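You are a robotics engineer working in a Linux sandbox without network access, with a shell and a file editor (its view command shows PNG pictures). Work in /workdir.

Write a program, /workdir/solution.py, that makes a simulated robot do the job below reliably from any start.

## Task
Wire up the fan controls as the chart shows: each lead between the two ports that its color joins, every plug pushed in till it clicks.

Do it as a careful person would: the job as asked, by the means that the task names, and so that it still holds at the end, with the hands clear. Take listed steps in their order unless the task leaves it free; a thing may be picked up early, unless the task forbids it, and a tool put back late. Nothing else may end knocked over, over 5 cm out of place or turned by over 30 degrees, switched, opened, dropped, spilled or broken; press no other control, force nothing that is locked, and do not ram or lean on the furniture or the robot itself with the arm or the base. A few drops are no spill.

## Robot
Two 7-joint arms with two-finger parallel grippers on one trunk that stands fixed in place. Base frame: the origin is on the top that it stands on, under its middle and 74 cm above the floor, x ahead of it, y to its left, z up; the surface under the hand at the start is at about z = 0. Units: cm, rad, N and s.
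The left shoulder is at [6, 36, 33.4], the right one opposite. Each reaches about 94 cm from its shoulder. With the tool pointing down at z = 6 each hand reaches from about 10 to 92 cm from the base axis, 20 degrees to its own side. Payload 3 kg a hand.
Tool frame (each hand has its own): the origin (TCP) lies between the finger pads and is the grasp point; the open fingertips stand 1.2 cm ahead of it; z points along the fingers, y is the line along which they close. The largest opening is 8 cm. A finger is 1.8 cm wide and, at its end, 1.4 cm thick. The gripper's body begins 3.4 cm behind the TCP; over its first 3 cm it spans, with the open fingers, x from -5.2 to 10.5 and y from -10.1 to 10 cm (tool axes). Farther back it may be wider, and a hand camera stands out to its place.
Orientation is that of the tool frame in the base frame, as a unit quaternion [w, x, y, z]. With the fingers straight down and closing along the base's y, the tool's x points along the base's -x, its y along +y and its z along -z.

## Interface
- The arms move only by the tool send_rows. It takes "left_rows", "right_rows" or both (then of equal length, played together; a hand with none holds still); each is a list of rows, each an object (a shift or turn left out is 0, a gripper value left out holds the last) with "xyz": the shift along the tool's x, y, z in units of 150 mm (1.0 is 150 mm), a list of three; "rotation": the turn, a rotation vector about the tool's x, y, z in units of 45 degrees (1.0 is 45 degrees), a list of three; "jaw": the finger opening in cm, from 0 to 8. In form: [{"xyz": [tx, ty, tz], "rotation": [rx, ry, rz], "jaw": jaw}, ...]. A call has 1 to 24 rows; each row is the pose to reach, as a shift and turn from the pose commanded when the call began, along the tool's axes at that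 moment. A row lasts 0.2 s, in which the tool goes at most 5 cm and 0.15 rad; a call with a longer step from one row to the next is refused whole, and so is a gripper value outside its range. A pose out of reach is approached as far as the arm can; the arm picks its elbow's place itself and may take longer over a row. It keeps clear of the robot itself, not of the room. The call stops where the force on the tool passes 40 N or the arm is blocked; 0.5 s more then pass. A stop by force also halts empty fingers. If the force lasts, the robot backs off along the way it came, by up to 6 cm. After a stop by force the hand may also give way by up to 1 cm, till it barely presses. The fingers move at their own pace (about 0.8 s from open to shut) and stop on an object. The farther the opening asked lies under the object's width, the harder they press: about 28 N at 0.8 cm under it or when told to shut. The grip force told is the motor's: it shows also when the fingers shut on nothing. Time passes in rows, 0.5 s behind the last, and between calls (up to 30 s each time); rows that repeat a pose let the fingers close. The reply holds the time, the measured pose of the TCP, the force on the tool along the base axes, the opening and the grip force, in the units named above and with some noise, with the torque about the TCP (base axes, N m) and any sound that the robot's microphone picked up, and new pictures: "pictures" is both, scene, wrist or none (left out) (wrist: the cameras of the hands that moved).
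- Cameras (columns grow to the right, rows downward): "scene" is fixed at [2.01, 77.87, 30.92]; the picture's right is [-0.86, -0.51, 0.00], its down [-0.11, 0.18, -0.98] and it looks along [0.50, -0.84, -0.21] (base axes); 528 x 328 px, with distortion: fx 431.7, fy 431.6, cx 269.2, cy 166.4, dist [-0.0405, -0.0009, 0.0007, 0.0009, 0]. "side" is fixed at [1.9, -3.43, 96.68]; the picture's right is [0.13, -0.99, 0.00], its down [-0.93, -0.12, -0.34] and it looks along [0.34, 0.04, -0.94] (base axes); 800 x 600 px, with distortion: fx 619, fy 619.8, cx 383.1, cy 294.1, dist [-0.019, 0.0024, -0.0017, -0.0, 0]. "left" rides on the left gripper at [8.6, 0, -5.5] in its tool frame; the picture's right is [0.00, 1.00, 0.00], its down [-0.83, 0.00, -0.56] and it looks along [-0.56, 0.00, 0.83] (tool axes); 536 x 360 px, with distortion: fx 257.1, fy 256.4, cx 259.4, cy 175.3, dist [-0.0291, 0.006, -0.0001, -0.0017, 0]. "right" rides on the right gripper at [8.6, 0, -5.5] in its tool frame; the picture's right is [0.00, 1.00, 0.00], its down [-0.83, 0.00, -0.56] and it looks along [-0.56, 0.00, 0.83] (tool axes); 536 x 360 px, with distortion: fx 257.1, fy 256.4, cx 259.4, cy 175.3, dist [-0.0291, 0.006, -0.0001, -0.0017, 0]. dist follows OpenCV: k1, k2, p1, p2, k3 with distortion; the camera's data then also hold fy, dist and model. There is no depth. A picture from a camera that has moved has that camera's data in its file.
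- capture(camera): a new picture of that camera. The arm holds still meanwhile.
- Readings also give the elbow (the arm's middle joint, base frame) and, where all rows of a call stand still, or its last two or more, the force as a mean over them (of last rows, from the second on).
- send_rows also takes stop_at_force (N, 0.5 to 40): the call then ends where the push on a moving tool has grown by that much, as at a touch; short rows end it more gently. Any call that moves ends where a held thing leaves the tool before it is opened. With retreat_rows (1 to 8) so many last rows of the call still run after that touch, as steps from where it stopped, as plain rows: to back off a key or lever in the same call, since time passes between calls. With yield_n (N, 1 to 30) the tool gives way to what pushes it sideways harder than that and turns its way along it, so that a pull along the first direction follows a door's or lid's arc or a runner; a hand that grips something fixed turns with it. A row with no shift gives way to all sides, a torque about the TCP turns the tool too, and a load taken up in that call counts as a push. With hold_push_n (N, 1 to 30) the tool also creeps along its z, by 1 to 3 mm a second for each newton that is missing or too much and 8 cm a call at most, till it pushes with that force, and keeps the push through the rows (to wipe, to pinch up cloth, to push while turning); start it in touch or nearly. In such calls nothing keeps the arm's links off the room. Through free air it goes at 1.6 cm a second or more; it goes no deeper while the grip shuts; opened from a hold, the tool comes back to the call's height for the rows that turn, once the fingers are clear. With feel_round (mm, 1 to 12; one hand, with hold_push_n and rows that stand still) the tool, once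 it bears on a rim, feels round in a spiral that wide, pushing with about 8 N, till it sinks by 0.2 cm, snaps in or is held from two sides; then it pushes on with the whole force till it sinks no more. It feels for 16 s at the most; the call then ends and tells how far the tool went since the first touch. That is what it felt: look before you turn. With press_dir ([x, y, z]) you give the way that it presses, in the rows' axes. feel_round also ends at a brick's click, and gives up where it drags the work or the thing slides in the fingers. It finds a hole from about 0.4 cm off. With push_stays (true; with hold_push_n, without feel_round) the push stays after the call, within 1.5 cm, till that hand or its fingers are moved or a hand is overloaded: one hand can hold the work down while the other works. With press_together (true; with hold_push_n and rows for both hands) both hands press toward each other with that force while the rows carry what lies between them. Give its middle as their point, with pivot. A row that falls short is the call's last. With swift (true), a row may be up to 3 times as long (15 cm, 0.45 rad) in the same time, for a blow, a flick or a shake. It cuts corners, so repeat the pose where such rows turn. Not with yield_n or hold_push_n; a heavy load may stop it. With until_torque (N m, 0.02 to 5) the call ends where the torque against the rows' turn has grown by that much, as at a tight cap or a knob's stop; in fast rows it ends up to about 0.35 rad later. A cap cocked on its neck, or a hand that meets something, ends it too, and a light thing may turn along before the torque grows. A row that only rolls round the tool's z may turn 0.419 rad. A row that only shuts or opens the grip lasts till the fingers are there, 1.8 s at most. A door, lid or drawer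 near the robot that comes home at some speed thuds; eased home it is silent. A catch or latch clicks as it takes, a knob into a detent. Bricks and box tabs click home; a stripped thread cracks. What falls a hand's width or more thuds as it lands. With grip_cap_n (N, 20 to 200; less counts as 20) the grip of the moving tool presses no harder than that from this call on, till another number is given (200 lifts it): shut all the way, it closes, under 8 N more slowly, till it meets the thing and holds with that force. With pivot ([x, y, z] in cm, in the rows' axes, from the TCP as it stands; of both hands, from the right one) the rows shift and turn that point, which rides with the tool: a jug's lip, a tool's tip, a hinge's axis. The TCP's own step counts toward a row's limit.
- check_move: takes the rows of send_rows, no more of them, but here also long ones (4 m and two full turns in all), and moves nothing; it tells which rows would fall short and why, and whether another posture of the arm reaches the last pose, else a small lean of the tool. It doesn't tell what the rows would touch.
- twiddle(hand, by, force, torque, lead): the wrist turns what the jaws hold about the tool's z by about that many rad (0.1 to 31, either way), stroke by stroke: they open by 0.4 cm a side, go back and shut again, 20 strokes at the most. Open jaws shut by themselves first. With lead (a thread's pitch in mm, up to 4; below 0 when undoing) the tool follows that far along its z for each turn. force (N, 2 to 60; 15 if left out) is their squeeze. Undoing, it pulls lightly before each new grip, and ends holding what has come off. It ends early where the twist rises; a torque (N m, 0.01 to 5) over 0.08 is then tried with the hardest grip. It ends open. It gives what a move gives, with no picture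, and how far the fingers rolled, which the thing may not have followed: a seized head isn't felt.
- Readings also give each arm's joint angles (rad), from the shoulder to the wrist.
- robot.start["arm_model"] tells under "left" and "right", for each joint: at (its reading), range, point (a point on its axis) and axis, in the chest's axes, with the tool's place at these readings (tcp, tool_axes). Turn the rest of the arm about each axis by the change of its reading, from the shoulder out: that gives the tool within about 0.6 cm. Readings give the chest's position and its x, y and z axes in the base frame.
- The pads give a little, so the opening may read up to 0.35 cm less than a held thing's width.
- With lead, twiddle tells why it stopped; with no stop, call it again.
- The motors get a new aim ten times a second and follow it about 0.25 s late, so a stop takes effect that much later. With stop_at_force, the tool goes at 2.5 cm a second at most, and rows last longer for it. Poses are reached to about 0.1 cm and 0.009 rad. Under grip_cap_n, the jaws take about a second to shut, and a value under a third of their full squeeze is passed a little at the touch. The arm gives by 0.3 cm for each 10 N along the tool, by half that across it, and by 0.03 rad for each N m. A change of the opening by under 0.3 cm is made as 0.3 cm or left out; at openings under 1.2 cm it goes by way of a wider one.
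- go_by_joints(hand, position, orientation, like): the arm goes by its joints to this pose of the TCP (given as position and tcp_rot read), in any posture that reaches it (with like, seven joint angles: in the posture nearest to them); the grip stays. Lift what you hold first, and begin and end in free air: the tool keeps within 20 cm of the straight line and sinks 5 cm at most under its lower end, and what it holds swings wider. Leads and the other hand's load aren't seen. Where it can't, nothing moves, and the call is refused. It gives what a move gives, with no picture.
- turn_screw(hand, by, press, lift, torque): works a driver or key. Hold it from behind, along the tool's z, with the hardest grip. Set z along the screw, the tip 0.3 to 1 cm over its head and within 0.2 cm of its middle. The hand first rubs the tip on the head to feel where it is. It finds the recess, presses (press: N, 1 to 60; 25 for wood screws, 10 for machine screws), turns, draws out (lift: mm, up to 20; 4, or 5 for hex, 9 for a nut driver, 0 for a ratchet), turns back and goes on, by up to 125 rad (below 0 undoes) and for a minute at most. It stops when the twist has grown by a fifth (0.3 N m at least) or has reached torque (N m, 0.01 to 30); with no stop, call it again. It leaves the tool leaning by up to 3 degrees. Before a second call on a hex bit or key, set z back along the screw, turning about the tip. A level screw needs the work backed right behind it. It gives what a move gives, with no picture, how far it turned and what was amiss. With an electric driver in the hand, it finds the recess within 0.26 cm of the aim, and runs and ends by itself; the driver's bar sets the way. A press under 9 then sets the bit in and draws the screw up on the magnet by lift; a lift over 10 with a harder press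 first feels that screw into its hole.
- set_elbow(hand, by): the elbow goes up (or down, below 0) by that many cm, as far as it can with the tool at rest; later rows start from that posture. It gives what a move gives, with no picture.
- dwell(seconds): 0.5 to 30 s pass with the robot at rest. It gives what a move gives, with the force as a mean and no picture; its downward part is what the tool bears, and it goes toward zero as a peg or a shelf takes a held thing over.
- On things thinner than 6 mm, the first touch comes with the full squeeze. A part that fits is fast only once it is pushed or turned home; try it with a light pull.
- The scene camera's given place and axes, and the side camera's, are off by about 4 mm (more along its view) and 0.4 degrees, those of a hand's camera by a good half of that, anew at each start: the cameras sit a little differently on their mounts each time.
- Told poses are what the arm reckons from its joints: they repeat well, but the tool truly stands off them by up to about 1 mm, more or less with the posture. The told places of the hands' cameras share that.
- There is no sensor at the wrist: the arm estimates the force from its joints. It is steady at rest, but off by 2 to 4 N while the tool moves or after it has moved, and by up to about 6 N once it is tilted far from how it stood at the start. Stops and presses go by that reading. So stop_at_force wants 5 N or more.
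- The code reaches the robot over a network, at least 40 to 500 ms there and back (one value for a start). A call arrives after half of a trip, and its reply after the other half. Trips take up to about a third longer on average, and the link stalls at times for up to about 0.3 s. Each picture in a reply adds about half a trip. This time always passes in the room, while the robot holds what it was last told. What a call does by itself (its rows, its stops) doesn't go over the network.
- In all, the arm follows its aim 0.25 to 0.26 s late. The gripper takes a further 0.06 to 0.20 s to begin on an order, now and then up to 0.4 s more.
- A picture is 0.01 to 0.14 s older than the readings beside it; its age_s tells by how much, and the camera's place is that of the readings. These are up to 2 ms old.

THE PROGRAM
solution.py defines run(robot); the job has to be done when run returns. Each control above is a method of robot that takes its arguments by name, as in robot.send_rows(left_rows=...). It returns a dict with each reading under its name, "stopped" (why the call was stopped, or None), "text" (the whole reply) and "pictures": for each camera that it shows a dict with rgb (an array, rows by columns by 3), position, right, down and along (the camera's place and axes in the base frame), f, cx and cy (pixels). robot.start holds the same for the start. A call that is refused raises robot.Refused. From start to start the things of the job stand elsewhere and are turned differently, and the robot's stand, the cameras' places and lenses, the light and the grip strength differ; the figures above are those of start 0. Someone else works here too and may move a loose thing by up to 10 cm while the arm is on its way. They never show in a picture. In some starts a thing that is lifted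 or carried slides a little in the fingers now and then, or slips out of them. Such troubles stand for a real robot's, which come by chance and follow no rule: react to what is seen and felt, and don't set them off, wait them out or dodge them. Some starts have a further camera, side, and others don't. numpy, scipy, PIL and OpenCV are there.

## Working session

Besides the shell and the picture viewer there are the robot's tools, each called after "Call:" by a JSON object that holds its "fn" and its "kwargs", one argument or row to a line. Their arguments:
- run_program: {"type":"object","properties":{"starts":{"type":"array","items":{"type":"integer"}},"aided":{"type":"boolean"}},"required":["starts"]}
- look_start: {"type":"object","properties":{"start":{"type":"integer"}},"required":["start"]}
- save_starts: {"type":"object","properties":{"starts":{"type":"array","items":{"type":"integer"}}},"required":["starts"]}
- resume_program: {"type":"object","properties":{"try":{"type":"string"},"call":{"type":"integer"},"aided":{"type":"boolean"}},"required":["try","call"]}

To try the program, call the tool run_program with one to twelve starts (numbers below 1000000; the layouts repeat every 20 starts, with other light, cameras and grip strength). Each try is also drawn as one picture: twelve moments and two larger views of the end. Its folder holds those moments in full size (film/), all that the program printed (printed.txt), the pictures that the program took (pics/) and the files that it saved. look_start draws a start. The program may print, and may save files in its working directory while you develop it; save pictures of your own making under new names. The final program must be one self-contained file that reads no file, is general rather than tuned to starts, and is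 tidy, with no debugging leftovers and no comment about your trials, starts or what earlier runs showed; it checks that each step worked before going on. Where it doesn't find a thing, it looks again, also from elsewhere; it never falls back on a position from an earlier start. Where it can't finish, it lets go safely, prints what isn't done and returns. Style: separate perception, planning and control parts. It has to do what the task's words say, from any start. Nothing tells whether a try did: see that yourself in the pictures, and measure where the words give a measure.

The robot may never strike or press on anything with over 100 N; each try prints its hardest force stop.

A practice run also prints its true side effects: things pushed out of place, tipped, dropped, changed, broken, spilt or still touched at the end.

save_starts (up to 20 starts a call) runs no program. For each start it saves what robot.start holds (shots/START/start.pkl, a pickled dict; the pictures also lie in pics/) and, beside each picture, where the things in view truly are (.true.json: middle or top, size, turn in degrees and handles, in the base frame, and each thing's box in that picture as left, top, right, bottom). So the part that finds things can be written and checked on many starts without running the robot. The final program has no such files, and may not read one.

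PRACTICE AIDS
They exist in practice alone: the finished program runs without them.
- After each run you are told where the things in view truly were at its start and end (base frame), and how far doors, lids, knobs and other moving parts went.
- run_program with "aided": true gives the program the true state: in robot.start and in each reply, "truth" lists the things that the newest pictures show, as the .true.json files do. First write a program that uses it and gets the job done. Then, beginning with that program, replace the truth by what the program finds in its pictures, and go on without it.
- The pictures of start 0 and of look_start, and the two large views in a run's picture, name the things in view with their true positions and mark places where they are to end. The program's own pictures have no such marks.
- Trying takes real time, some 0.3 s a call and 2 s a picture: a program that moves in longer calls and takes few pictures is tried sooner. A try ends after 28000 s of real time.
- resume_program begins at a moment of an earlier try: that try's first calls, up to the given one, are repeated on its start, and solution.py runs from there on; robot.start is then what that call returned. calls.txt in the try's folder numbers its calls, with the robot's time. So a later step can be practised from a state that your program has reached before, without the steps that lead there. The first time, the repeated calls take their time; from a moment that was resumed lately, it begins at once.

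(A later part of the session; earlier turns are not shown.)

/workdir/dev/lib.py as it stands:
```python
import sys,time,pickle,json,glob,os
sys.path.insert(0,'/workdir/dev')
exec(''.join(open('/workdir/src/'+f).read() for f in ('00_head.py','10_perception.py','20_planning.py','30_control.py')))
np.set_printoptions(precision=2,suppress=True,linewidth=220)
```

```bash
cd /workdir && cat src/20_planning.py
```

```text
# ----------------------------------------------------------------------------
# Planning
#
# A pose is (x, y, z, yaw, lean). At yaw 0 and lean 0 the fingers point down and the
# camera is on the robot's side; lean tips the fingers towards the camera's side.
# ----------------------------------------------------------------------------

CAMERA = np.array([8.6, 0, -5.5])
LOOK_DOWN = rad(34)             # the lean at which the camera looks straight down
GRIP_ANGLE = rad(72)            # between the fingers and a held plug
GRIP_REAR = np.array([0.88, 0, 0.62])   # a held plug's rear end, in the tool's frame
GRIP_OPENING = 2.4
TRAVEL_HEIGHT = 26.0
TETHER = 27.0                   # how far apart the two plugs of a lead may be carried
WALLS = (72.5, -53.5)           # the table's far edge and its right edge
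SIDES = {"left": 1, "right": -1}


def attitude(pose):
    """The tool's axes as columns, for one pose or many."""
    yaw, lean = pose[..., 3], pose[..., 4]
    cy, sy, cl, sl = np.cos(yaw), np.sin(yaw), np.cos(lean), np.sin(lean)
    rows = [[-cy * cl, -sy, -cy * sl], [-sy * cl, cy, -sy * sl], [sl, 0 * sl, -cl]]
    return np.moveaxis(np.array(rows), (0, 1), (-2, -1))


def pose_with(tool_point, place, yaw, lean):
    """The pose that brings a point of the tool to that place."""
    pose = np.array([0, 0, 0, yaw, lean], float)
    pose[:3] = place - attitude(pose) @ tool_point
    return pose


def shifted(pose, shift, yaw=0.0, lean=0.0):
    return pose + np.append(shift, (yaw, lean))


def fill_in(poses, step=3.0, turn=0.11):
    """The poses with as many between them as keep the steps that short."""
    path = [np.asarray(poses[0], float)]
    for goal in poses[1:]:
        change = goal - path[-1]
        count = int(max(np.linalg.norm(change[:3]) / step, np.linalg.norm(change[3:]) / turn)) + 1
        path += list(path[-1] + np.outer(np.arange(1, count + 1) / count, change))


def yaw_for(side, yaw):
    """The same yaw within the turn that this arm's wrist can make."""
    middle = -side * rad(100)
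    return middle + wrap(yaw - middle)


def nominal_hold(colour):
    axis = np.array([-np.sin(GRIP_ANGLE), 0, np.cos(GRIP_ANGLE)])
    return Plug(colour, GRIP_REAR + PLUG_HALF * axis, axis)


def grip_pose(side, plug):
    dip = np.clip(np.arcsin(-plug.axis[2]), 0, None)
    return pose_with(GRIP_REAR, plug.rear, yaw_for(side, bearing(plug.axis)),
                     dip + GRIP_ANGLE - np.pi / 2)


def seat_pose(hold, port, yaw, tilt=0.0):
    """The pose in which the held plug is home in the port."""
    lean = np.arctan2(-hold.axis[0], hold.axis[2]) - tilt
    return pose_with(hold.tip, port - PIN * Z, yaw, lean)


class Chain:
    """An arm's kinematics. Like the robot, it follows a path with the least joint motion."""

    def __init__(self, start, hand):
        model, chest = start["arm_model"][hand], np.array(start["chest axes"]).T
        self.side = SIDES[hand]
        self.home, self.limits = np.array(model["at"]), np.array(model["range"])
        self.points = np.array(model["point"]) @ chest.T + start["chest position"]
        self.axes = np.array([unit(chest @ axis) for axis in model["axis"]])
        self.tcp = chest @ model["tcp"] + start["chest position"]
        self.tool = chest @ np.array(model["tool_axes"]).T
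        self.crosses = np.array([np.cross(np.eye(3), axis) for axis in self.axes])
        self.rest = self.solve(np.array([0, -1.1, 0, 2.5, 0, 1.8, 0]), park_pose(self.side))

    def forward(self, joints):
        """The tool's place and axes, and each joint's point and axis."""
        angles = (joints - self.home)[:, None, None]
        turns = (np.eye(3) + np.sin(angles) * self.crosses
                 + (1 - np.cos(angles)) * self.crosses @ self.crosses)
        turn, shift, points, axes = np.eye(3), np.zeros(3), np.empty((7, 3)), np.empty((7, 3))
        for i in range(7):
            points[i], axes[i] = turn @ self.points[i] + shift, turn @ self.axes[i]
            turn = turn @ turns[i]
            shift = points[i] - turn @ self.points[i]
        return turn @ self.tcp + shift, turn @ self.tool, points, axes

    def solve(self, joints, pose):
        """The joints nearest to these that reach the pose well within their limits, or None."""
        goal = attitude(pose)
        for _ in range(8):
            tcp, tool, points, axes = self.forward(joints)
            twist = goal @ tool.T
            twist = (twist - twist.T)[(2, 0, 1), (1, 2, 0)] / 2
            error = np.concatenate([(pose[:3] - tcp) / 100, twist])
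            if np.abs(error).max() < 4e-3:
                slack = np.minimum(joints - self.limits[:, 0], self.limits[:, 1] - joints)
                return joints if slack.min() > 0.07 and slack[3] > 0.08 and joints[3] > 0.55 else None
            jacobian = np.vstack([np.cross(axes, tcp - points).T / 100, axes.T])
            joints = joints + jacobian.T @ np.linalg.solve(jacobian @ jacobian.T + 1e-4 * np.eye(6), error)
        return None

    def balls(self, joints):
        """Balls (x, y, z, radius) that cover the arm from its foot to its wrist."""
        _, _, points, axes = self.forward(joints)
        shoulder, elbow, wrist = points[0], points[3], points[5]
        back = axes[4] * np.sign(axes[4] @ (elbow - wrist))
        inner = -self.side * axes[5]
        parts = [(wrist, 5), (wrist + 8 * inner, 5), (wrist + 9 * (back + inner), 3.5),
                 (wrist + 17 * back + 5 * inner, 5), (wrist + 23 * back, 6), (wrist + 31 * back, 6),
                 (elbow + 4 * axes[3], 6.5), (elbow - 4 * axes[3], 6.5),
                 ((shoulder + points[2]) / 2, 8), (shoulder, 11), (shoulder - 15 * Z, 8),
                 (shoulder - 29 * Z, 11)]
        return np.array([(*centre, radius) for centre, radius in parts])


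# Points (x, y, z, room to keep) on the hand, its camera, the box under it and the wrist.
HAND = np.vstack([
    grid((-2.2, 2.2), np.linspace(-10.1, 10.1, 9), (-3.4, -5.6, -7.8, -10), (0.25,)),
    grid((-5.2,), (-3, -1, 1, 3), (-4.65, -6.5, -8.4), (0.25,)),
    grid((9.7,), (-1.6, 0, 1.6), (-5.0,), (0.3,)), grid((11.1, 7.6), (-1.6, 0, 1.6), (-6.8,), (0.3,)),
    grid((0,), (-7, 7), (-12.5,), (3.0,)),
    [(5, 0, -7.5, 1.5), (0, 0, -13.5, 4.8), (0, 0, -17, 4.8), (0, 0, -21, 5.2), (0, 0, -24.7, 5.3)]])


def finger_points(opening):
    sides = np.array([-1, 1])[:, None]
    return np.vstack([
        grid((-0.9, 0.9), (sides * (opening / 2 + np.array([0.1, 1.4]))).ravel(), (1.2,), (0.1,)),
        grid((-1.1, 1.1), (sides * (opening / 2 + 2.0)).ravel(), (-1.2,), (0.1,))])


class Room:
    """What the arm must keep clear of."""

    def __init__(self, balls, ports=None, chart=None, filled=()):
        self.balls, self.ports, self.chart, self.filled = balls, ports, chart, list(filled)

    def with_filled(self, port):
        return Room(self.balls, self.ports, self.chart, self.filled + [port])

    def distance(self, points):
        x, y, z = np.moveaxis(points, -1, 0)
        gaps = [z, WALLS[0] - x, y - WALLS[1], np.hypot(x, y) - 5,
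                box_distance(points, (-6, -6, 0), (9, 6, 10))]
        gaps += [np.linalg.norm(points - ball[:3], axis=-1) - ball[3] for ball in self.balls
                 if box_distance(ball[:3], *self._bounds(points)) < ball[3] + 12]
        if self.chart is not None:
            gaps.append(self.chart.distance(points) - 0.3)
        if self.ports is not None:
            gaps += self._fittings(points)
        return np.minimum.reduce(gaps)

    @staticmethod
    def _bounds(points):
        flat = points.reshape(-1, 3)
        return flat.min(axis=0), flat.max(axis=0)

    def _fittings(self, points):
        def post(centre, radius, height):
            side = np.linalg.norm(points[..., :2] - centre[:2], axis=-1) - radius
            above = points[..., 2] - height
            return np.where(np.minimum(side, above) > 0, np.hypot(side, above), np.maximum(side, above))

        left = unit(self.ports[0] - self.ports[8])
        axes = np.array([np.cross(left, Z), left, Z])
        local, ports = points @ axes.T, self.ports @ axes.T
        gaps = [box_distance(local, ports[last] - (BOX_HALF_DEPTH, reach, 9),
                             ports[first] + (BOX_HALF_DEPTH, reach, 0)) for first, last, reach in BOXES]
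        motor, lamp = self.ports[8] - 7.4 * left, self.ports[9] - 6.8 * left
        gaps += [post(motor, 4.5, 4.3), post(motor, 1.0, 5.6), post(lamp, 4.2, 2.6), post(lamp, 3.0, 4.6)]
        return gaps + [post(self.ports[port], PLUG_RADIUS + 0.5, BOX_TOP + 5) for port in self.filled]

    def hand_room(self, poses, opening, hold=None):
        """For each pose, the room left round the hand; below zero it touches something."""
        poses = np.atleast_2d(poses)
        fingers = finger_points(opening)
        parts = np.vstack([fingers, HAND] + ([np.append(hold.tip, 0.2)] if hold else []))
        points = poses[:, None, :3] + parts[:, :3] @ attitude(poses).transpose(0, 2, 1)
        points[:, :len(fingers), 2] += 0.45
        room = self.distance(points) - parts[:, 3]
        room[:, :len(fingers)] = np.where(room[:, :len(fingers)] < 0, room[:, :len(fingers)], 9)
        return room.min(axis=1)


@dataclass
class Mover:
    """An arm in a posture, for trying out paths."""
    chain: Chain
    joints: np.ndarray
    pose: np.ndarray

    def after(self, room, poses, opening=GRIP_OPENING, hold=None):
        """The arm after it has gone through the poses; None if it can't or would touch something."""
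        path = fill_in([self.pose, *poses], step=2.0, turn=0.08)
        rooms = room.hand_room(path, opening, hold)
        if rooms[1:].min() < min(rooms[0] - 0.1, 0):
            return None
        joints, balls = self.joints, []
        for pose in [*path[2:-1:3], path[-1]]:
            joints = self.chain.solve(joints, pose)
            if joints is None:
                return None
            balls.append(self.chain.balls(joints)[:8])
        balls = np.array(balls)
        if (room.distance(balls[..., :3]) - balls[..., 3]).min() < 0.5:
            return None
        return Mover(self.chain, joints, path[-1])

    def first(self, room, paths, opening=GRIP_OPENING, hold=None):
        """The first of the paths that is free, and the arm after it; else (None, None)."""
        for path in paths:
            mover = self.after(room, path, opening, hold)
            if mover:
                return path, mover
        return None, None

    def route(self, room, goal, opening=GRIP_OPENING):
        """A free way to the goal that passes over the leads, and the arm after it."""
        def raised(pose, height, lean=None):
            return np.array([*pose[:2], max(pose[2], height), pose[3], pose[4] if lean is None else lean])

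        middle = np.array([40, -5 * self.chain.side, 30, (self.pose[3] + goal[3]) / 2, 0])
        up, down = raised(self.pose, TRAVEL_HEIGHT), raised(goal, TRAVEL_HEIGHT)
        paths = [[up, down, goal], [up, middle, down, goal],
                 [raised(self.pose, TRAVEL_HEIGHT, 0), middle, raised(goal, TRAVEL_HEIGHT, 0), goal],
                 [raised(self.pose, 18), middle, raised(goal, 18), goal]]
        return self.first(room, paths, opening)


def park_pose(side):
    return np.array([26, 37 * side, 50, 0, 0], float)


def survey_poses(side):
    """From where the camera sees the whole work area, each part at least twice."""
    return [pose_with(CAMERA, (42, -17 * side, 38), rad(20) * side, LOOK_DOWN),
            pose_with(CAMERA, (35, 0, 38), 0, LOOK_DOWN - rad(6)),
            pose_with(CAMERA, (42, 20 * side, 38), 0, LOOK_DOWN)]


def search_poses(side):
    """From where the camera sees past the work area's edges and beside the chart."""
    return [pose_with(CAMERA, place, rad(yaw), rad(lean)) for place, yaw, lean in
            (((44, 36 * side, 34), -30 * side, 0), ((30, 30 * side, 36), 0, 34),
             ((26, 0, 36), -40 * side, 20), ((44, -30 * side, 34), -20 * side, 0),
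             ((36, -22 * side, 34), -80 * side, 10))]


def calibration_poses(side, ports):
    """Two nearer views of the ports from other sides than the survey's."""
    middle = ports[4]
    return [pose_with(CAMERA, middle + (4, 4 * side, 30), -rad(90) * side, rad(15)),
            pose_with(CAMERA, middle + (8, -12 * side, 28), -rad(165) * side, rad(20))]


def close_poses(grip):
    """Poses from which to look at a plug before taking it, the best first."""
    target = grip[:3] * (1, 1, 0) + max(grip[2] - 1.4, 0) * Z
    return [pose_with(CAMERA, target - back * heading(grip[3]) + height * Z, grip[3], rad(lean))
            for back, height, lean in ((1, 19, 22), (4, 19, 10), (7, 18, 0), (1, 25, 22), (9, 22, -5))]


def footprint(pose, opening, reach=0.0):
    """Points just over the ground under the fingertips."""
    sides = np.array([-1, 1])[:, None] * np.arange(opening / 2 - reach, opening / 2 + 1.55, 0.15)
    local = grid(np.arange(-1.0, 1.01, 0.2), sides.ravel(), (1.2,))
    return pose[:3] + local @ attitude(pose).T


def clutter(views, pose, opening, reach=0.0):
    """How much of other leads lies where the fingers come down, as an area."""
    points = footprint(pose, opening, reach)
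    points[:, 2] = max(points[:, 2].min(), CABLE_RADIUS) + 0.05
    return 0.03 * (cable_cover(views, points) > 0.6).sum()


def hover_poses(seat):
    """Where the held plug waits before the port, and where its pin is just over it."""
    return shifted(seat, 7.5 * Z - 0.2 * heading(seat[3])), shifted(seat, (PIN + 0.5) * Z)


def retreat_paths(seat):
    """Ways out from a seated plug, the longest first."""
    away = heading(seat[3])
    return [[shifted(seat, back * away + rise * Z, lean=-rad(less)),
             shifted(seat, (back + 7) * away + (rise + 9) * Z, lean=-rad(20)),
             shifted(seat, (back + 10) * away + (rise + 18) * Z, lean=-rad(45))]
            for back, rise, less in ((5, 1.6, 0), (4, 2.0, 3), (3, 2.2, 6), (2.4, 2.5, 9))]


def seat_options(side, room, hold, port, towards):
    """Free poses for seating the held plug, each with a cost, the best first.

    towards is where the lead runs to from the port; the hand should stay out of its way.
    """
    yaws = yaw_for(side, rad(np.arange(-100, 101, 10)))
    options = []
    for tilt in (0, 4, -4, 8):
        seats = np.array([seat_pose(hold, room.ports[port], yaw, rad(tilt)) for yaw in yaws])
        rooms = np.min([room.hand_room(seats + np.append(lift * Z, (0, 0)), 1.3) for lift in (0, 1.6)], axis=0)
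        for seat, space in zip(seats, rooms):
            if space > 0.05:
                apart = abs(wrap(bearing(towards - room.ports[port]) - seat[3]))
                cost = (1.2 * max(rad(75) - apart, 0) + 0.5 * abs(seat[3]) + 0.1 * abs(tilt)
                        + 0.8 * max(0.7 - space, 0))
                options.append((cost, seat))
    return sorted(options, key=lambda option: option[0])


def carry_paths(start, wait, anchor=None, by=None):
    """Ways for a lifted plug to where it waits before its port."""
    for height, back, lean in ((0, 9, 30), (3, 8, 35), (0, 5, 20), (8, 9, 35), (8, 3, 30)):
        before = shifted(wait, back * heading(wait[3]) + height * Z, lean=-rad(lean))
        if anchor is not None:
            before[:3] = within(before[:3], anchor, TETHER)
        if by is None:
            yield [before, wait]
        else:
            yield [np.array([*by[:2], start[2], *(start[3:] + before[3:]) / 2]), before, wait]


def within(point, anchor, reach):
    """The nearest point at the same height that is within reach of the anchor."""
    offset = (point - anchor) * (1, 1, 0)
    room = np.sqrt(max(reach**2 - (point[2] - anchor[2])**2, 25))
    return point - offset * max(1 - room / max(np.linalg.norm(offset), 1e-6), 0)


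def lift_paths(grip, anchor=None):
    """Ways up from the grip, to where the camera sees the held plug before the table."""
    back = -heading(grip[3])
    for height, lean in ((10, 15), (10, -5), (15, 15), (6, -15)):
        top = np.array([*(grip[:3] + 2 * back + height * Z), grip[3], rad(lean)])
        if anchor is not None:
            top[:3] = within(top[:3], anchor, TETHER)
        yield [shifted(grip, 0.5 * back + 3.5 * Z), top]


def plan_seating(mover, room, hold, port, towards, anchor=None, by=None):
    """The cost, the way to the port and the seat pose for a held plug; None if there is none."""
    for cost, seat in seat_options(mover.chain.side, room, hold, port, towards)[:10]:
        wait, hover = hover_poses(seat)
        path, there = mover.first(room, carry_paths(mover.pose, wait, anchor, by), 1.3, hold)
        seated = there and there.after(room, [hover, seat], 1.3)
        if seated and seated.first(room, retreat_paths(seat))[0]:
            return cost, path, seat
    return None


@dataclass
class Scene:
    """What is known of the work."""
    ports: np.ndarray
    wiring: tuple               # the colour that belongs in each port
    chart: Chart
    filled: set = field(default_factory=set)
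    plugs: list = field(default_factory=list)       # the loose ones
    views: list = field(default_factory=list)
    setbacks: list = field(default_factory=list)    # (kind of step, colour, place)

    def ports_of(self, colour):
        return [port for port, wanted in enumerate(self.wiring) if wanted == colour]

    def anchor(self, colour):
        """Where the lead leaves its seated plug, if it has one."""
        for port in self.ports_of(colour):
            if port in self.filled:
                return self.ports[port] + (2 * PLUG_HALF + BOOT) * Z
        return None

    def mate(self, plug):
        return next((other for other in self.plugs
                     if other.colour == plug.colour and other is not plug), None)

    def failures(self, kind, plug):
        return sum(entry[:2] == (kind, plug.colour) and np.linalg.norm(entry[2] - plug.centre) < 2.5
                   for entry in self.setbacks)


@dataclass
class Move:
    """Take a plug to a port, or, with no port, push it to where it can be taken."""
    cost: float
    hand: str
    plug: Plug
    port: int = None
    towards: np.ndarray = None  # where the lead's other end will be
    by: np.ndarray = None       # a point to carry the plug past, which lays the other end there
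    stroke: list = None         # the poses of a push


def pick_room(room, plug):
    """The room left round a hand that takes this plug."""
    grip = grip_pose(1, plug)
    return room.hand_room([grip, shifted(grip, 3.5 * Z)], GRIP_OPENING).min()


def landings(scene, room, plug, port):
    """Where the lead's other plug may be laid while this one goes to the port.

    Yields a cost, the other plug's place and the point, if any, to carry this one past.
    """
    mate, target = scene.mate(plug), scene.ports[port] * (1, 1, 0)
    if mate is None:
        yield 2.0, plug.centre - 30 * plug.axis, None
        return
    start = mate.centre * (1, 1, 0)
    after = room.with_filled(port)
    options = [(within(start, target, 25.5), None)]
    for ahead in (38, 41, 44):
        aside = np.sqrt(24**2 - (ahead - target[0])**2) * np.sign(start[1] - target[1])
        place = np.array([ahead, target[1] + aside, 0])
        drag = place - start
        if np.linalg.norm(drag) > 3 and unit(drag) @ unit((plug.centre - start) * (1, 1, 0)) > 0.85:
            options.append((place, place + 32 * unit(drag)))
    for place, by in options:
        away = unit(place - target)
        axis = away if by is None else unit(away + unit(place - by))
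        space = pick_room(after, Plug(plug.colour, place + PLUG_RADIUS * Z, axis))
        bent = max(22 - np.linalg.norm(place - target), 0) + 4 * (1 - away @ mate.axis)
        yield 0.25 * bent + np.clip(0.4 - 0.6 * space, 0, 1.2) + 0.3 * (by is not None), place, by


def shuts_out(scene, room, port):
    """Whether a plug in this port would leave no way into another empty port."""
    hold, after = nominal_hold(""), room.with_filled(port)
    return any(not seat_options(1, after, hold, other, scene.ports[port])
               for other in range(len(scene.ports)) if other != port and other not in scene.filled
               and np.linalg.norm(scene.ports[other] - scene.ports[port]) < 25)


def seating_moves(scene, room, plug, blocked):
    anchor = scene.anchor(plug.colour)
    cost = (3 * clutter(scene.views, grip_pose(1, plug), GRIP_OPENING, 0.3)
            + 1.5 * scene.failures("take", plug) + 0.04 * abs(plug.centre[0] - 33)
            + (0 if anchor is None else -2.0))
    ports = scene.ports_of(plug.colour)
    for port in set(ports) - scene.filled - blocked:
        if anchor is not None:
            yield Move(cost, "", plug, port, anchor)
            continue
        for extra, place, by in landings(scene, room, plug, port):
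            yield Move(cost + extra + 3 * bool(blocked & set(ports)), "", plug, port, place, by)


def pushing_moves(scene, room, plug):
    """Pushes with shut fingers that bring the plug to where it can be taken."""
    if plug.centre[2] > 2.2:
        return
    level = unit(plug.axis * (1, 1, 0))
    others = [colour for colour in COLOURS if colour != plug.colour]
    for sense, length in product((-1, 1), (2.5, 4, 6, 8, 11)):
        way = sense * np.cross(Z, level)
        moved = Plug(plug.colour, plug.centre + length * way, plug.axis)
        space = pick_room(room, moved)
        if space < 0.15:
            continue
        swept = (plug.centre * (1, 1, 0) + CABLE_RADIUS * Z
                 + grid(np.arange(-1.4, 1.5, 0.4), np.arange(0.7, length + 2.6, 0.2)) @ [level, way])
        piled = 0.08 * (cable_cover(scene.views, swept, others) > 0.6).sum()
        spare = pick_room(room, Plug(plug.colour, moved.centre - 1.2 * way, plug.axis))
        for flip, lean in product((0, np.pi), (-12, 0, 15)):
            yaw = bearing(way) + flip
            tip = plug.centre * (1, 1, 0) - 0.3 * level - (PLUG_RADIUS + 1.15) * way
            start = pose_with(np.array([0, 0, 1.2]), tip + (0.9 * abs(np.sin(rad(lean))) + 0.08) * Z,
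                              yaw, rad(lean))
            stroke = [start, shifted(start, (length + 0.25) * way)]
            tight = room.hand_room(fill_in([shifted(start, 5 * Z), *stroke]), 0).min()
            if tight > -0.3:
                yield Move(2.0 + 2 * piled + 0.05 * length + 0.8 * (spare < 0.15) + 0.01 * abs(lean)
                           + 3 * clutter(scene.views, start, 0) + 4 * max(-tight, 0)
                           + 0.04 * abs(plug.centre[0] - 33) + 1.0 * scene.failures("push", plug)
                           - 2.0 * (scene.anchor(plug.colour) is not None), "", plug, stroke=stroke)


def plan_taking(mover, room, plug):
    """The pose to look at the plug from, and the arm holding it; (None, None) if it can't."""
    grip = grip_pose(mover.chain.side, plug)
    for look in close_poses(grip):
        _, there = mover.route(room, look)
        holding = there and there.after(room, [shifted(grip, 3.5 * Z), grip])
        if holding:
            return look, holding
    return None, None


def stroke_for(side, stroke):
    return [np.array([*pose[:3], yaw_for(side, pose[3]), pose[4]]) for pose in stroke]


def is_feasible(scene, move, mover, room):
    if move.stroke:
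        stroke = stroke_for(mover.chain.side, move.stroke)
        _, there = mover.route(room, shifted(stroke[0], 5 * Z), 0)
        there = there and Mover(there.chain, there.chain.solve(there.joints, stroke[0]), stroke[0])
        return bool(there and there.joints is not None and there.after(room, stroke[1:], 0))
    _, holding = plan_taking(mover, room, move.plug)
    anchor = scene.anchor(move.plug.colour)
    lifted = holding and holding.first(room, lift_paths(holding.pose, anchor), 1.3)[1]
    return bool(lifted and plan_seating(lifted, room, nominal_hold(move.plug.colour), move.port,
                                        move.towards, anchor, move.by))


def choose_move(scene, arms):
    """The cheapest move that an arm can make. arms: hand -> (Mover, Room), the ready one first."""
    room = Room([], scene.ports, scene.chart, scene.filled)
    blocked = {port for port in range(len(scene.ports))
               if port not in scene.filled and shuts_out(scene, room, port)}
    moves = []
    for plug in scene.plugs:
        free = pick_room(room, plug) > 0
        if free:
            moves += seating_moves(scene, room, plug, blocked)
        if not free or scene.failures("take", plug) or clutter(scene.views, grip_pose(1, plug), GRIP_OPENING, 0.3):
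            moves += sorted(pushing_moves(scene, room, plug), key=lambda move: move.cost)[:8]
    for move in sorted(moves, key=lambda move: move.cost):
        yaw = wrap(move.stroke[0][3] if move.stroke else bearing(move.plug.axis))
        for hand in sorted(arms, key=lambda hand: rad(25) < SIDES[hand] * yaw):
            if is_feasible(scene, move, *arms[hand]):
                move.hand = hand
                return move
    return None
```

```bash
cd /workdir && cat src/30_control.py src/90_debug.py
```

```text
# ----------------------------------------------------------------------------
# Control
# ----------------------------------------------------------------------------

# Where to try for a hole, along the fingers and across them.
SEARCH = ((0, 0), (0.2, 0), (-0.2, 0), (0, 0.2), (0, -0.2), (0.42, 0), (-0.42, 0), (0.65, 0), (-0.65, 0))


class Setback(Exception):
    """A step didn't work; the job goes on from a fresh look."""


class Arm:
    """One arm, with its gripper and its camera."""

    def __init__(self, job, hand):
        self.job, self.hand, self.side = job, hand, SIDES[hand]
        self.chain = Chain(job.readings, hand)
        self.mount = self.tint = None

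    def read(self, name):
        return np.array(self.job.readings[f"{self.hand}_{name}"], float)

    @property
    def axes(self):
        return Rotation.from_quat(np.roll(self.read("tcp_rot"), -1)).as_matrix()

    @property
    def pose(self):
        axes = self.axes
        yaw = yaw_for(self.side, bearing(axes[:, 1]) - np.pi / 2)
        return np.array([*self.read("position"), yaw, np.arctan2(axes[2, 0], -axes[2, 2])])

    @property
    def mover(self):
        return Mover(self.chain, self.read("joint angles"), self.pose)

    def send(self, rows, **options):
        self.job.note(self.job.robot.send_rows(**{f"{self.hand}_rows": rows}, **options))
        return self.job.readings["stopped"]

    def rows_to(self, poses):
        position, axes = self.read("position"), self.axes
        return [{"xyz": list((pose[:3] - position) @ axes / 15),
                 "rotation": list(Rotation.from_matrix(axes.T @ attitude(pose)).as_rotvec() / rad(45))}
                for pose in poses]

    def follow(self, poses, opening=None, step=4.0, turn=0.11):
        """Go through the poses in free air."""
        path = fill_in([self.pose, *poses], step, turn)[1:]
        for first in range(0, len(path), 22):
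            part = path[first:first + 22]
            rows = self.rows_to(part)
            if opening is not None:
                rows[0]["jaw"] = opening
            stopped = self.send(rows)
            error = self.pose - part[-1]
            if stopped or np.linalg.norm(error[:3]) > 0.6 or np.abs(wrap(error[3:])).max() > 0.04:
                raise Setback(f"the {self.hand} arm was held up: {stopped or 'it fell short'}")

    def feel(self, pose, force=6, step=0.2):
        """Go slowly towards the pose; tell whether the hand touched something on the way."""
        path = fill_in([self.pose, pose], step)[1:]
        return any(self.send(self.rows_to(path[first:first + 24]), stop_at_force=force)
                   for first in range(0, len(path), 24))

    def nudge(self, shift, count=2):
        """Shift the commanded pose, whatever the hand bears on."""
        return self.send([{"xyz": list(shift @ self.axes / 15)}] * count)

    def set_jaw(self, opening):
        self.send([{"jaw": opening}])
        return float(self.read("width"))

    def look(self):
        picture = self.job.robot.capture(camera=self.hand)["pictures"][self.hand]
        view = View(picture, self.read("position"), self.axes, float(self.read("width")), self.tint)
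        if self.mount is not None:
            view.remount(self.mount)
        return view


class Job:
    def __init__(self, robot):
        self.robot, self.readings = robot, robot.start
        self.arms = {hand: Arm(self, hand) for hand in SIDES}
        self.arm = self.arms["left"]
        self.cameras = [np.append(picture["position"], 9) for name, picture
                        in robot.start["pictures"].items() if name not in SIDES]
        self.scene = None
        self.sounds = ""

    def note(self, reply):
        self.readings = reply
        self.sounds += str(reply.get("heard") or "")

    def room(self, arm=None, parked=False):
        """What this arm must keep clear of, the other one being where it is or parked."""
        other = next(each for each in self.arms.values() if each is not (arm or self.arm))
        joints = other.chain.rest if parked else other.read("joint angles")
        tcp, tool, _, _ = other.chain.forward(joints)
        hand = [np.append(tcp + tool @ point, 7) for point in ((0, -6, -5), (0, 6, -5), (6, 0, -6), (0, 0, -22))]
        balls = [*self.cameras, *other.chain.balls(joints), *hand]
        scene = self.scene
        return Room(balls, scene.ports, scene.chart, scene.filled) if scene else Room(balls)

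    def travel(self, goal, opening=None):
        width = opening if opening is not None else float(self.arm.read("width"))
        path, _ = self.arm.mover.route(self.room(), goal, width)
        if path is None:
            raise Setback(f"the {self.arm.hand} arm finds no free way")
        self.arm.follow(path, opening)

    def park(self, arm):
        """Take the arm out of the other's way, into the same posture each time."""
        ups = [np.array([*arm.pose[:2], max(arm.pose[2], height), *arm.pose[3:]]) for height in (36, 30)]
        path, _ = arm.mover.first(self.room(arm), [[up] for up in ups], 8)
        arm.follow(path or ups[-1:], 8)
        goal = park_pose(arm.side)
        self.note(self.robot.go_by_joints(
            hand=arm.hand, position=list(goal[:3]), like=list(arm.chain.rest),
            orientation=list(np.roll(Rotation.from_matrix(attitude(goal)).as_quat(), 1))))

    def use(self, hand):
        if self.arm.hand != hand:
            self.park(self.arm)
            self.arm = self.arms[hand]

    def views_from(self, poses, opening=8):
        views = []
        for pose in sorted(poses, key=lambda pose: pose[1], reverse=self.arm.pose[1] > 0):
            if self.arm.mover.route(self.room(), pose)[0]:
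                self.travel(pose, opening)
                views.append(self.arm.look())
        return views

    def get_ready(self):
        """Find the ports and the chart, read the chart and get to know both cameras."""
        for arm in self.arms.values():
            self.park(arm)
        views = self.views_from(survey_poses(self.arm.side))
        ports, chart = find_ports(views), find_chart(views)
        if ports is None or chart is None:
            views += self.views_from(search_poses(self.arm.side))
            ports, chart = find_ports(views), find_chart(views)
        if ports is None or chart is None:
            raise Setback("the ports or the chart can't be found")
        self.scene = Scene(ports, (), chart)
        self.learn_camera(views)
        self.scene.wiring = self.read_wiring()
        self.use("right")
        self.learn_camera(self.views_from(survey_poses(self.arm.side)))

    def learn_camera(self, views):
        arm, scene = self.arm, self.scene
        arm.tint = np.median([view.table_tint for view in views], axis=0)
        views = views + self.views_from(calibration_poses(arm.side, scene.ports))
        arm.mount, scene.ports = calibrate(views, scene.ports)

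    def read_wiring(self):
        chart = self.scene.chart
        for back, aside, height, lean in ((9, 0, 38, 0), (14, 3, 38, -8), (6, -3, 42, 5), (18, 0, 34, -18)):
            place = chart.foot + (-back, aside, height)
            for view in self.views_from([pose_with(CAMERA, place, 0, rad(lean))]):
                wiring = read_chart(view, find_chart([view], chart) or chart)
                if wiring:
                    return wiring
        raise Setback("the chart can't be read")

    def survey(self, thorough=False):
        """Look at the whole work: the chart, the seated plugs and the loose ones."""
        scene, side = self.scene, self.arm.side
        views = self.views_from(survey_poses(side) + (search_poses(side) if thorough else []))
        if not views:
            self.park(self.arm)
            views = self.views_from(survey_poses(side))
        scene.chart = find_chart(views, scene.chart) or find_chart(views) or scene.chart
        for view in views:
            view.hide(scene.chart.corners())
        scene.views, scene.plugs = views, []
        for colour in COLOURS:
            ports = scene.ports_of(colour)
            seats = [scene.ports[port] + PLUG_HALF * Z for port in ports if port in scene.filled]
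            if len(seats) < 2:
                scene.plugs += find_plugs(views, colour, seats)[:2 - len(seats)]

    def take(self, plug):
        """Look at the plug from close by, grip it and lift it. Returns how it is held."""
        arm, room = self.arm, self.room()
        look, _ = plan_taking(arm.mover, room, plug)
        if look is None:
            raise Setback("the plug is out of reach")
        self.travel(look, GRIP_OPENING)
        views = [arm.look()]
        plug = self.refind(views + self.scene.views, views, plug)
        above = shifted(grip_pose(arm.side, plug), 3.5 * Z)
        if not arm.mover.after(room, [above]):
            raise Setback("there is no room over the plug")
        arm.follow([above])
        views.append(arm.look())
        plug = self.refind(views, views[1:], plug)
        grip = grip_pose(arm.side, plug)
        if room.hand_room(grip, GRIP_OPENING)[0] < -0.4:
            raise Setback("there is no room round the plug")
        arm.follow([shifted(grip, 2.2 * Z), shifted(grip, 1.0 * Z)], step=1.5)
        if arm.feel(shifted(grip, -0.4 * Z)):
            arm.nudge(0.08 * Z, 1)
        if arm.pose[2] > grip[2] + 0.55:
            raise Setback("the fingers came down on something")
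        width = arm.set_jaw(0)
        if not 1.0 < width < 1.4:
            raise Setback(f"the fingers shut at {width:.2f} cm, which is not the plug")
        hold = Plug(plug.colour, (plug.centre - arm.read("position")) @ arm.axes * (1, 0, 1),
                    unit(plug.axis @ arm.axes * (1, 0, 1)))
        path, _ = arm.mover.first(room, lift_paths(arm.pose, self.scene.anchor(plug.colour)), 1.3)
        if path is None:
            raise Setback("there is no way up")
        arm.follow(path, step=1.5, turn=0.08)
        return self.check_hold(hold)

    def refind(self, views, fresh, plug):
        found = fit_plug(views, plug)
        if fit_plug(fresh, found, rounds=(0.0,)).match < 0.55:
            raise Setback("the plug is no longer where it was")
        return settled(found)

    def check_hold(self, hold):
        if not 1.0 < self.arm.read("width") < 1.4:
            raise Setback("the plug has slipped out")
        self.view = self.arm.look()
        return hold

    def seat(self, move, hold):
        """Carry the held plug to its port and push it home."""
        arm, room, scene = self.arm, self.room(), self.scene
        anchor = scene.anchor(hold.colour)
        plan = (plan_seating(arm.mover, room, hold, move.port, move.towards, anchor, move.by)
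                or plan_seating(arm.mover, room, hold, move.port, move.towards, anchor))
        if plan is None:
            raise Setback("the plug can't be brought to its port as it is held")
        _, path, seat = plan
        tilt = np.arctan2(-hold.axis[0], hold.axis[2]) - seat[4]
        arm.follow(path, step=2.0, turn=0.08)
        hold = self.check_hold(hold)
        port = find_hole(self.view, scene.ports[move.port])
        seat = seat_pose(hold, scene.ports[move.port] if port is None else port, seat[3], tilt)
        self.push_home(seat)
        scene.filled.add(move.port)
        arm.set_jaw(GRIP_OPENING)
        arm.follow(arm.mover.first(room, retreat_paths(arm.pose))[0] or retreat_paths(arm.pose)[-1], step=2.0)

    def push_home(self, seat):
        arm = self.arm
        ahead, left = heading(seat[3]), heading(seat[3] + np.pi / 2)
        self.sounds = ""
        arm.follow([shifted(seat, (PIN + 2) * Z)], step=1.5)
        for along, aside in SEARCH:
            arm.follow([hover_poses(shifted(seat, along * ahead + aside * left))[1]], step=1.0)
            if self.press(seat[2]):
                break
            arm.follow([shifted(arm.pose, 0.4 * Z)])
        if "snap" not in self.sounds:
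            raise Setback("the plug didn't click")

    def press(self, home):
        """Push down in small steps till the click. False if the pin stands beside the hole."""
        arm = self.arm
        free = arm.read("force")[2]
        while "snap" not in self.sounds:
            before = arm.pose[2]
            stopped = arm.nudge(-0.15 * Z)
            height, push = arm.pose[2] - home, arm.read("force")[2] - free
            if push > 8 and before - arm.pose[2] < 0.025 and height > 0.55:
                return False
            if stopped or push > 32 or height < -0.35:
                return True
        arm.nudge(-0.15 * Z)
        return True

    def push(self, move):
        """Push a plug sideways with the shut fingertips."""
        arm = self.arm
        start, end = stroke_for(arm.side, move.stroke)
        self.travel(shifted(start, 5 * Z), 0)
        arm.follow([shifted(start, 1.8 * Z)], step=1.5)
        if arm.feel(shifted(start, -0.4 * Z)):
            arm.nudge(0.1 * Z, 1)
        end[2] = arm.pose[2]
        if end[2] > start[2] + 0.5:
            raise Setback("the fingers came down on something")
        arm.feel(end, force=10, step=0.5)
        back = unit(start[:3] - end[:3])
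        arm.follow([shifted(arm.pose, 0.5 * back + 0.3 * Z), shifted(arm.pose, 0.5 * back + 6 * Z)], step=1.5)

    def let_go(self):
        arm = self.arm
        if arm.read("width") < 2:
            arm.set_jaw(GRIP_OPENING)
        if arm.pose[2] < 15:
            paths = retreat_paths(arm.pose) if arm.pose[4] > rad(45) else []
            path, _ = arm.mover.first(self.room(), paths + [[shifted(arm.pose, 12 * Z)]])
            arm.follow(path or [shifted(arm.pose, 12 * Z)], step=2.0)

    def next_move(self):
        arms = {self.arm.hand: (self.arm.mover, self.room())}
        for hand, arm in self.arms.items():
            arms.setdefault(hand, (arm.mover, self.room(arm, parked=True)))
        return choose_move(self.scene, arms)

    def work(self):
        self.get_ready()
        scene, idle = self.scene, 0
        for _ in range(45):
            self.survey(thorough=idle > 0)
            if len(scene.filled) == len(scene.ports):
                return
            move = self.next_move()
            if move is None:
                idle += 1
                if idle > 2:
                    return
                self.use("left" if self.arm.hand == "right" else "right")
                continue
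            idle = 0
            self.use(move.hand)
            try:
                if move.stroke:
                    scene.setbacks.append(("push", move.plug.colour, move.plug.centre))
                    self.push(move)
                else:
                    scene.setbacks.append(("take", move.plug.colour, move.plug.centre))
                    self.seat(move, self.take(move.plug))
            except Setback as setback:
                print(f"{move.plug.colour} lead: {setback}")
                self.let_go()


def run(robot):
    job = Job(robot)
    try:
        job.work()
    except (Setback, robot.Refused) as problem:
        print(f"Stopped: {problem}")
    job.let_go()
    job.park(job.arm)
    filled = job.scene.filled if job.scene else set()
    missing = [name for port, name in enumerate(PORT_NAMES) if port not in filled]
    print("Not plugged in: " + ", ".join(missing) if missing else "All five leads are plugged in.")


# ---- development only ----
import pickle, time, traceback, builtins
np.set_printoptions(precision=2, suppress=True, linewidth=220)
_LOG = open("dbg.txt", "w"); _J = [None]; _N = [0]; _T = [[]]; _VIEWS = []; _PICS = []
def log(*a):
    builtins.print(f"[{_N[0]}]", *a, file=_LOG, flush=True)
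def print(*a):
    log("PRINT", *a)
    if " lead: " not in a[0]: builtins.print(f"[{_N[0]}]", *a)
class _Robot:
    def __init__(s, r): s._r = r; s.start = r.start; s.Refused = r.Refused
    def __getattr__(s, n):
        def f(**k):
            _N[0] += 1
            rep = getattr(s._r, n)(**k)
            if n == "capture":
                T = rep.get("truth") or []; _T[0] = T if isinstance(T, list) else T["things"]
            elif rep.get("heard") or (rep.get("stopped") and "changed" not in rep["stopped"]):
                log("   heard", rep.get("heard"), "stopped", (rep.get("stopped") or "")[:150])
            if "feel_round" in k: log("   feel_round", [l for l in rep["text"].split("\n") if not l.startswith(("left", "right", "time", "chest"))])
            return rep
        return f
def _true(colour, near):
    T = [t for t in _T[0] if t["name"] == colour + " plug"]
    return min(T, key=lambda t: np.linalg.norm(t["centre"] - near)) if T else None
def _ps(p): return f"{p.colour} {p.centre} yaw {np.degrees(bearing(p.axis)):.0f} dip {np.degrees(np.arcsin(-p.axis[2])):.0f} m {p.match:.2f}"
def _err(p):
    t = _true(p.colour, p.centre)
    return "" if t is None else f" err {p.centre - t['centre']} true dip {90 - t.get('tilt', 0):.0f}"
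def _wrap(cls, name, after=None, before=None):
    old = getattr(cls, name)
    def new(self, *a, **k):
        if before: before(self, *a, **k)
        t = time.process_time(); r = old(self, *a, **k)
        if after: after(self, r, time.process_time() - t, *a, **k)
        return r
    setattr(cls, name, new)
_init = View.__init__
def _vinit(self, picture, *a, **k):
    _init(self, picture, *a, **k); self.call = _N[0]
    _PICS.append(dict(call=_N[0], pic={q: v for q, v in picture.items() if q != "rgb"}, args=a, truth=_T[0], hand=_J[0].arm.hand, mount=_J[0].arm.mount))
View.__init__ = _vinit
def _survey(j, r, t, **k):
    log(f"SURVEY {j.arm.hand} t={j.readings['time']:.0f} cpu {t:.1f} filled {sorted(j.scene.filled)} chart {j.scene.chart.foot[:2]} {np.degrees(j.scene.chart.yaw):.1f} views {[v.call for v in j.scene.views]}")
    for p in j.scene.plugs:
        if not any(o.colour == p.colour and np.linalg.norm(o.centre - p.centre) < 0.6 for o in _VIEWS): log("   ", _ps(p))
    _VIEWS[:] = j.scene.plugs
    log("    seated:", [(t["name"][:3], t["centre"], t.get("tilt")) for t in _T[0] if "plug" in t["name"] and t["centre"][2] > 4.3 and str(t["centre"]) not in _SEEN and not _SEEN.add(str(t["centre"]))])
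    want = 10 - len(j.scene.filled)
    if len(j.scene.plugs) != want: log("    MISSING", want - len(j.scene.plugs))
    s = j.scene; _STATES.append(dict(call=_N[0], ports=s.ports, wiring=s.wiring, chart=(s.chart.foot, s.chart.yaw), filled=set(s.filled), plugs=[(p.colour, p.centre, p.axis, p.match) for p in s.plugs], views=[v.call for v in s.views], setbacks=list(s.setbacks), hand=j.arm.hand, readings={k: v for k, v in j.readings.items() if k.startswith(("left", "right"))}))
_STATES = []; _SEEN = set()
_wrap(Job, "survey", _survey)
_wrap(Job, "next_move", lambda j, m, t: log(f"MOVE cpu {t:.1f}", None if m is None else f"{m.hand} cost {m.cost:.1f} {_ps(m.plug)} -> " + (f"push {m.stroke[1][:2] - m.stroke[0][:2]} {np.degrees(m.stroke[0][3:])}" if m.stroke else f"port {m.port} towards {m.towards} by {m.by}")))
_wrap(Job, "refind", lambda j, p, t, *a: log("   refind", _ps(p), _err(p)))
def _hold(j, h, t, h0):
    a = j.arm; w = Plug(h.colour, a.read("position") + a.axes @ h.centre, a.axes @ h.axis)
    log(f"   hold {h.centre} tip {h.tip} th {np.degrees(np.arctan2(-h.axis[0], h.axis[2])):.0f} m {h.match:.2f}{' KEPT' if h is h0 else ''} true {(_true(h.colour, w.centre)['centre'] - a.pose[:3]) @ a.axes if _true(h.colour, w.centre) else None} w {a.read('width')} pose {a.pose[:3]} {np.degrees(a.pose[3:]).round()} dip {np.degrees(np.arcsin(-w.axis[2])):.0f}", _err(w))
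_wrap(Job, "check_hold", _hold)
_S = []
def _sent(a, r, t, rows, **k):
    if _S: _S.append((a.pose[2] - _S[0], a.read("force")[2]))
def _pressed(j, r, t, home):
    log(f"   press {r} at {j.arm.pose[:2]} grip {j.arm.read('gripper_force')}:", " ".join(f"{h:.2f}/{f:.0f}" for h, f in _S[1:])); _S.clear()
_wrap(Job, "press", _pressed, lambda j, home: _S.__setitem__(slice(None), [home]))
_wrap(Arm, "send", _sent)
_fh = find_hole
def find_hole(view, near):
    r = _fh(view, near); log("   hole", r if r is None else f"{r[:2]} shift {(r - near)[:2]}"); return r
_wrap(Job, "learn_camera", lambda j, r, t, v: log("camera", j.arm.hand, j.arm.mount[:3], np.degrees(j.arm.mount[3:]), j.scene.ports[[0, 8, 9], :2].ravel()))
_wrap(Job, "__init__", lambda j, r, t, robot: _J.__setitem__(0, j))
_run = run
def run(robot):
    t = time.time()
    try: _run(_Robot(robot))
    except Exception:
        log(traceback.format_exc()); builtins.print(traceback.format_exc()[-700:])
    j = _J[0]
    pickle.dump(dict(pics=_PICS, states=_STATES), open("dbg.pkl", "wb"))
    if _T[0]: log("END", [(t["name"][:3], t["centre"]) for t in _T[0] if "plug" in t["name"]])
    builtins.print(f"real {time.time() - t:.0f} s, cpu {time.process_time():.0f} s")
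```

```bash
cd /workdir && cat dev/runlib.py dev/th.py tmp/brief.sh; ls runs dev tmp | head -150
```

```text
from lib import *
class Run:
    def __init__(s, name):
        s.dir='/workdir/runs/'+name
        s.d=pickle.load(open(s.dir+'/dbg.pkl','rb'))
        files=sorted([f for f in glob.glob(s.dir+'/pics/*.png') if not os.path.basename(f).startswith('000')], key=lambda f:int(os.path.basename(f).split('_')[0]))
        s.pics={}
        for p,f in zip(s.d['pics'],files): p['file']=f; s.pics[p['call']]=p
        s.states={q['call']:q for q in s.d['states']}
    def bgr(s,c): return cv2.imread(s.pics[c]['file'])
    def view(s,c):
        p=s.pics[c]; v=View(dict(p['pic'],rgb=s.bgr(c)[...,::-1]),*p['args'])
        if p['mount'] is not None: v.remount(p['mount'])
        v.call=c
        return v
    def und(s,c):
        p=s.pics[c]['pic']; K=np.array([[p['f'],0,p['cx']],[0,p['fy'],p['cy']],[0,0,1]])
        return cv2.undistort(s.bgr(c),K,np.array(p['dist'],float))
    def truth(s,c,colour,near):
        T=[t for t in s.pics[c]['truth'] if t['name']==colour+' plug']
        return min(T,key=lambda t:np.linalg.norm(np.array(t['centre'])-near)) if T else None
def mosaic(ims,cols,out='/workdir/tmp/a.png',scale=1):
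    ims=[cv2.resize(i,None,fx=scale,fy=scale,interpolation=cv2.INTER_AREA if scale<1 else cv2.INTER_CUBIC) for i in ims]
    h=max(i.shape[0] for i in ims); w=max(i.shape[1] for i in ims)
    rows=(len(ims)+cols-1)//cols; M=np.zeros((rows*h,cols*w,3),np.uint8)
    for k,i in enumerate(ims): M[k//cols*h:k//cols*h+i.shape[0],k%cols*w:k%cols*w+i.shape[1]]=i
    cv2.imwrite(out,M)
def contour(im,mask,col):
    cs,_=cv2.findContours(mask.astype(np.uint8),cv2.RETR_LIST,cv2.CHAIN_APPROX_NONE); cv2.drawContours(im,cs,-1,col,1)
def label(im,t): cv2.putText(im,str(t),(4,16),cv2.FONT_HERSHEY_SIMPLEX,0.55,(255,0,255),2); return im
def main():
    r=Run(sys.argv[1]); cols=int(sys.argv[2]); sc=float(sys.argv[3])
    mosaic([label(r.bgr(int(c)),c) for c in sys.argv[4:]],cols,scale=sc)
def job_at(r,call,views=True):
    n=int(r.dir.split('start')[1])
    start=r.d.get('start') or pickle.load(open(f'/workdir/shots/{n}/start.pkl','rb'))
    class R: pass
    R.start=start; j=Job(R); st=r.states[call]
    j.readings=dict(start); j.readings.update(st['readings']); j.arm=j.arms[st['hand']]
    j.scene=Scene(st['ports'],st['wiring'],Chart(*st['chart']),set(st['filled']),[Plug(*p) for p in st['plugs']],[],st['setbacks'])
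    if views:
        j.scene.views=[r.view(c) for c in st['views']]
        for v in j.scene.views: v.hide(j.scene.chart.corners())
    return j
if __name__=='__main__': main()
from runlib import *
import re
def holds(r):
    out=[]; colour=None
    for l in open(r.dir+'/dbg.txt'):
        m=re.match(r'\[(\d+)\]\s+refind (\w+)',l)
        if m: colour=m[2]
        m=re.match(r'\[(\d+)\]\s+hold',l)
        if m: out.append((int(m[1]),colour))
    return out
def true_hold(r,c,colour):
    pos,axes=r.pics[c]['args'][:2]
    t=r.truth(c,colour,pos)
    if t is None: return None
    cen=(np.array(t['centre'])-pos)@axes
    lean=np.arctan2(axes[2,0],-axes[2,2]); dip=rad(90-t.get('tilt',0))
    th=lean+np.pi/2-dip
    return Plug(colour,cen,np.array([-np.sin(th),0,np.cos(th)])),t
if __name__=='__main__':
    r=Run(sys.argv[1]); ims=[]
    for c,colour in holds(r):
        h=true_hold(r,c,colour)
        if h is None: continue
        h,t=h
        print(c,colour,h.centre,'th %.0f'%np.degrees(np.arctan2(-h.axis[0],h.axis[2])),'rear',h.rear,'tip',h.tip)
        v=r.view(c).in_tool_frame(); im=r.und(c)
        x0,y0,S=215,205,3
        im=cv2.resize(im[y0:y0+110,x0:x0+90],None,fx=S,fy=S,interpolation=cv2.INTER_CUBIC)
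        im=(255*(im/255)**0.7).astype(np.uint8)
        px=np.dstack(np.meshgrid((np.arange(90*S)+.5)/S-.5+x0,(np.arange(110*S)+.5)/S-.5+y0)).reshape(-1,2)
        s=silhouette(v,h.centre,h.axis,px).reshape(110*S,90*S)
        contour(im,s<0,(0,255,255)); ims.append(label(im,c))
    print(t)
    mosaic(ims[:15],5)
#!/bin/bash
# brief.sh run [from] [to]
grep -v "^\[[0-9]*\]     [a-z]* \[\|heard snap\|seated: \[\]\|camera\|refind" runs/$1/dbg.txt | awk -v a=${2:-0} -v b=${3:-99999} '{n=substr($1,2)+0; if (n>=a && n<=b) print}' | sed -e 's/ m 0.00 KEPT//; s/ tip \[[^]]*\]//; s/ chart .* views/ views/; s/ cpu [0-9.]*//; s/; the commanded pose.*//; s/(the readings.*//; s/  */ /g' | cut -c1-210
dev:
base.py
data.py
e1.py
e2.py
e3.py
e4.py
e5.py
e6.py
e7.py
e8.py
geo.py
kin.py
kin2.py
lib.py
runlib.py
tc.py
th.py
tp.py
tpad.py
tpad2.py
tplan.py
tq.py

runs:
002_start0
003_start0
004_start0
005_start0
006_start0
007_start0
008_start0
009_start0
011_start1
011_start11
011_start14
011_start16
011_start19
011_start3
011_start4
011_start5
011_start6
011_start9
012_start0
012_start12
013_start0
013_start12
013_start4
014_start12
014_start17
014_start4
014_start8
015_start4

tmp:
a.png
b.png
brief.sh
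c.py
exp1.py
insp1.py
m.py
mos.py
side0.png
side1.png
side2.png
side3.png
side4.png
t.py
```

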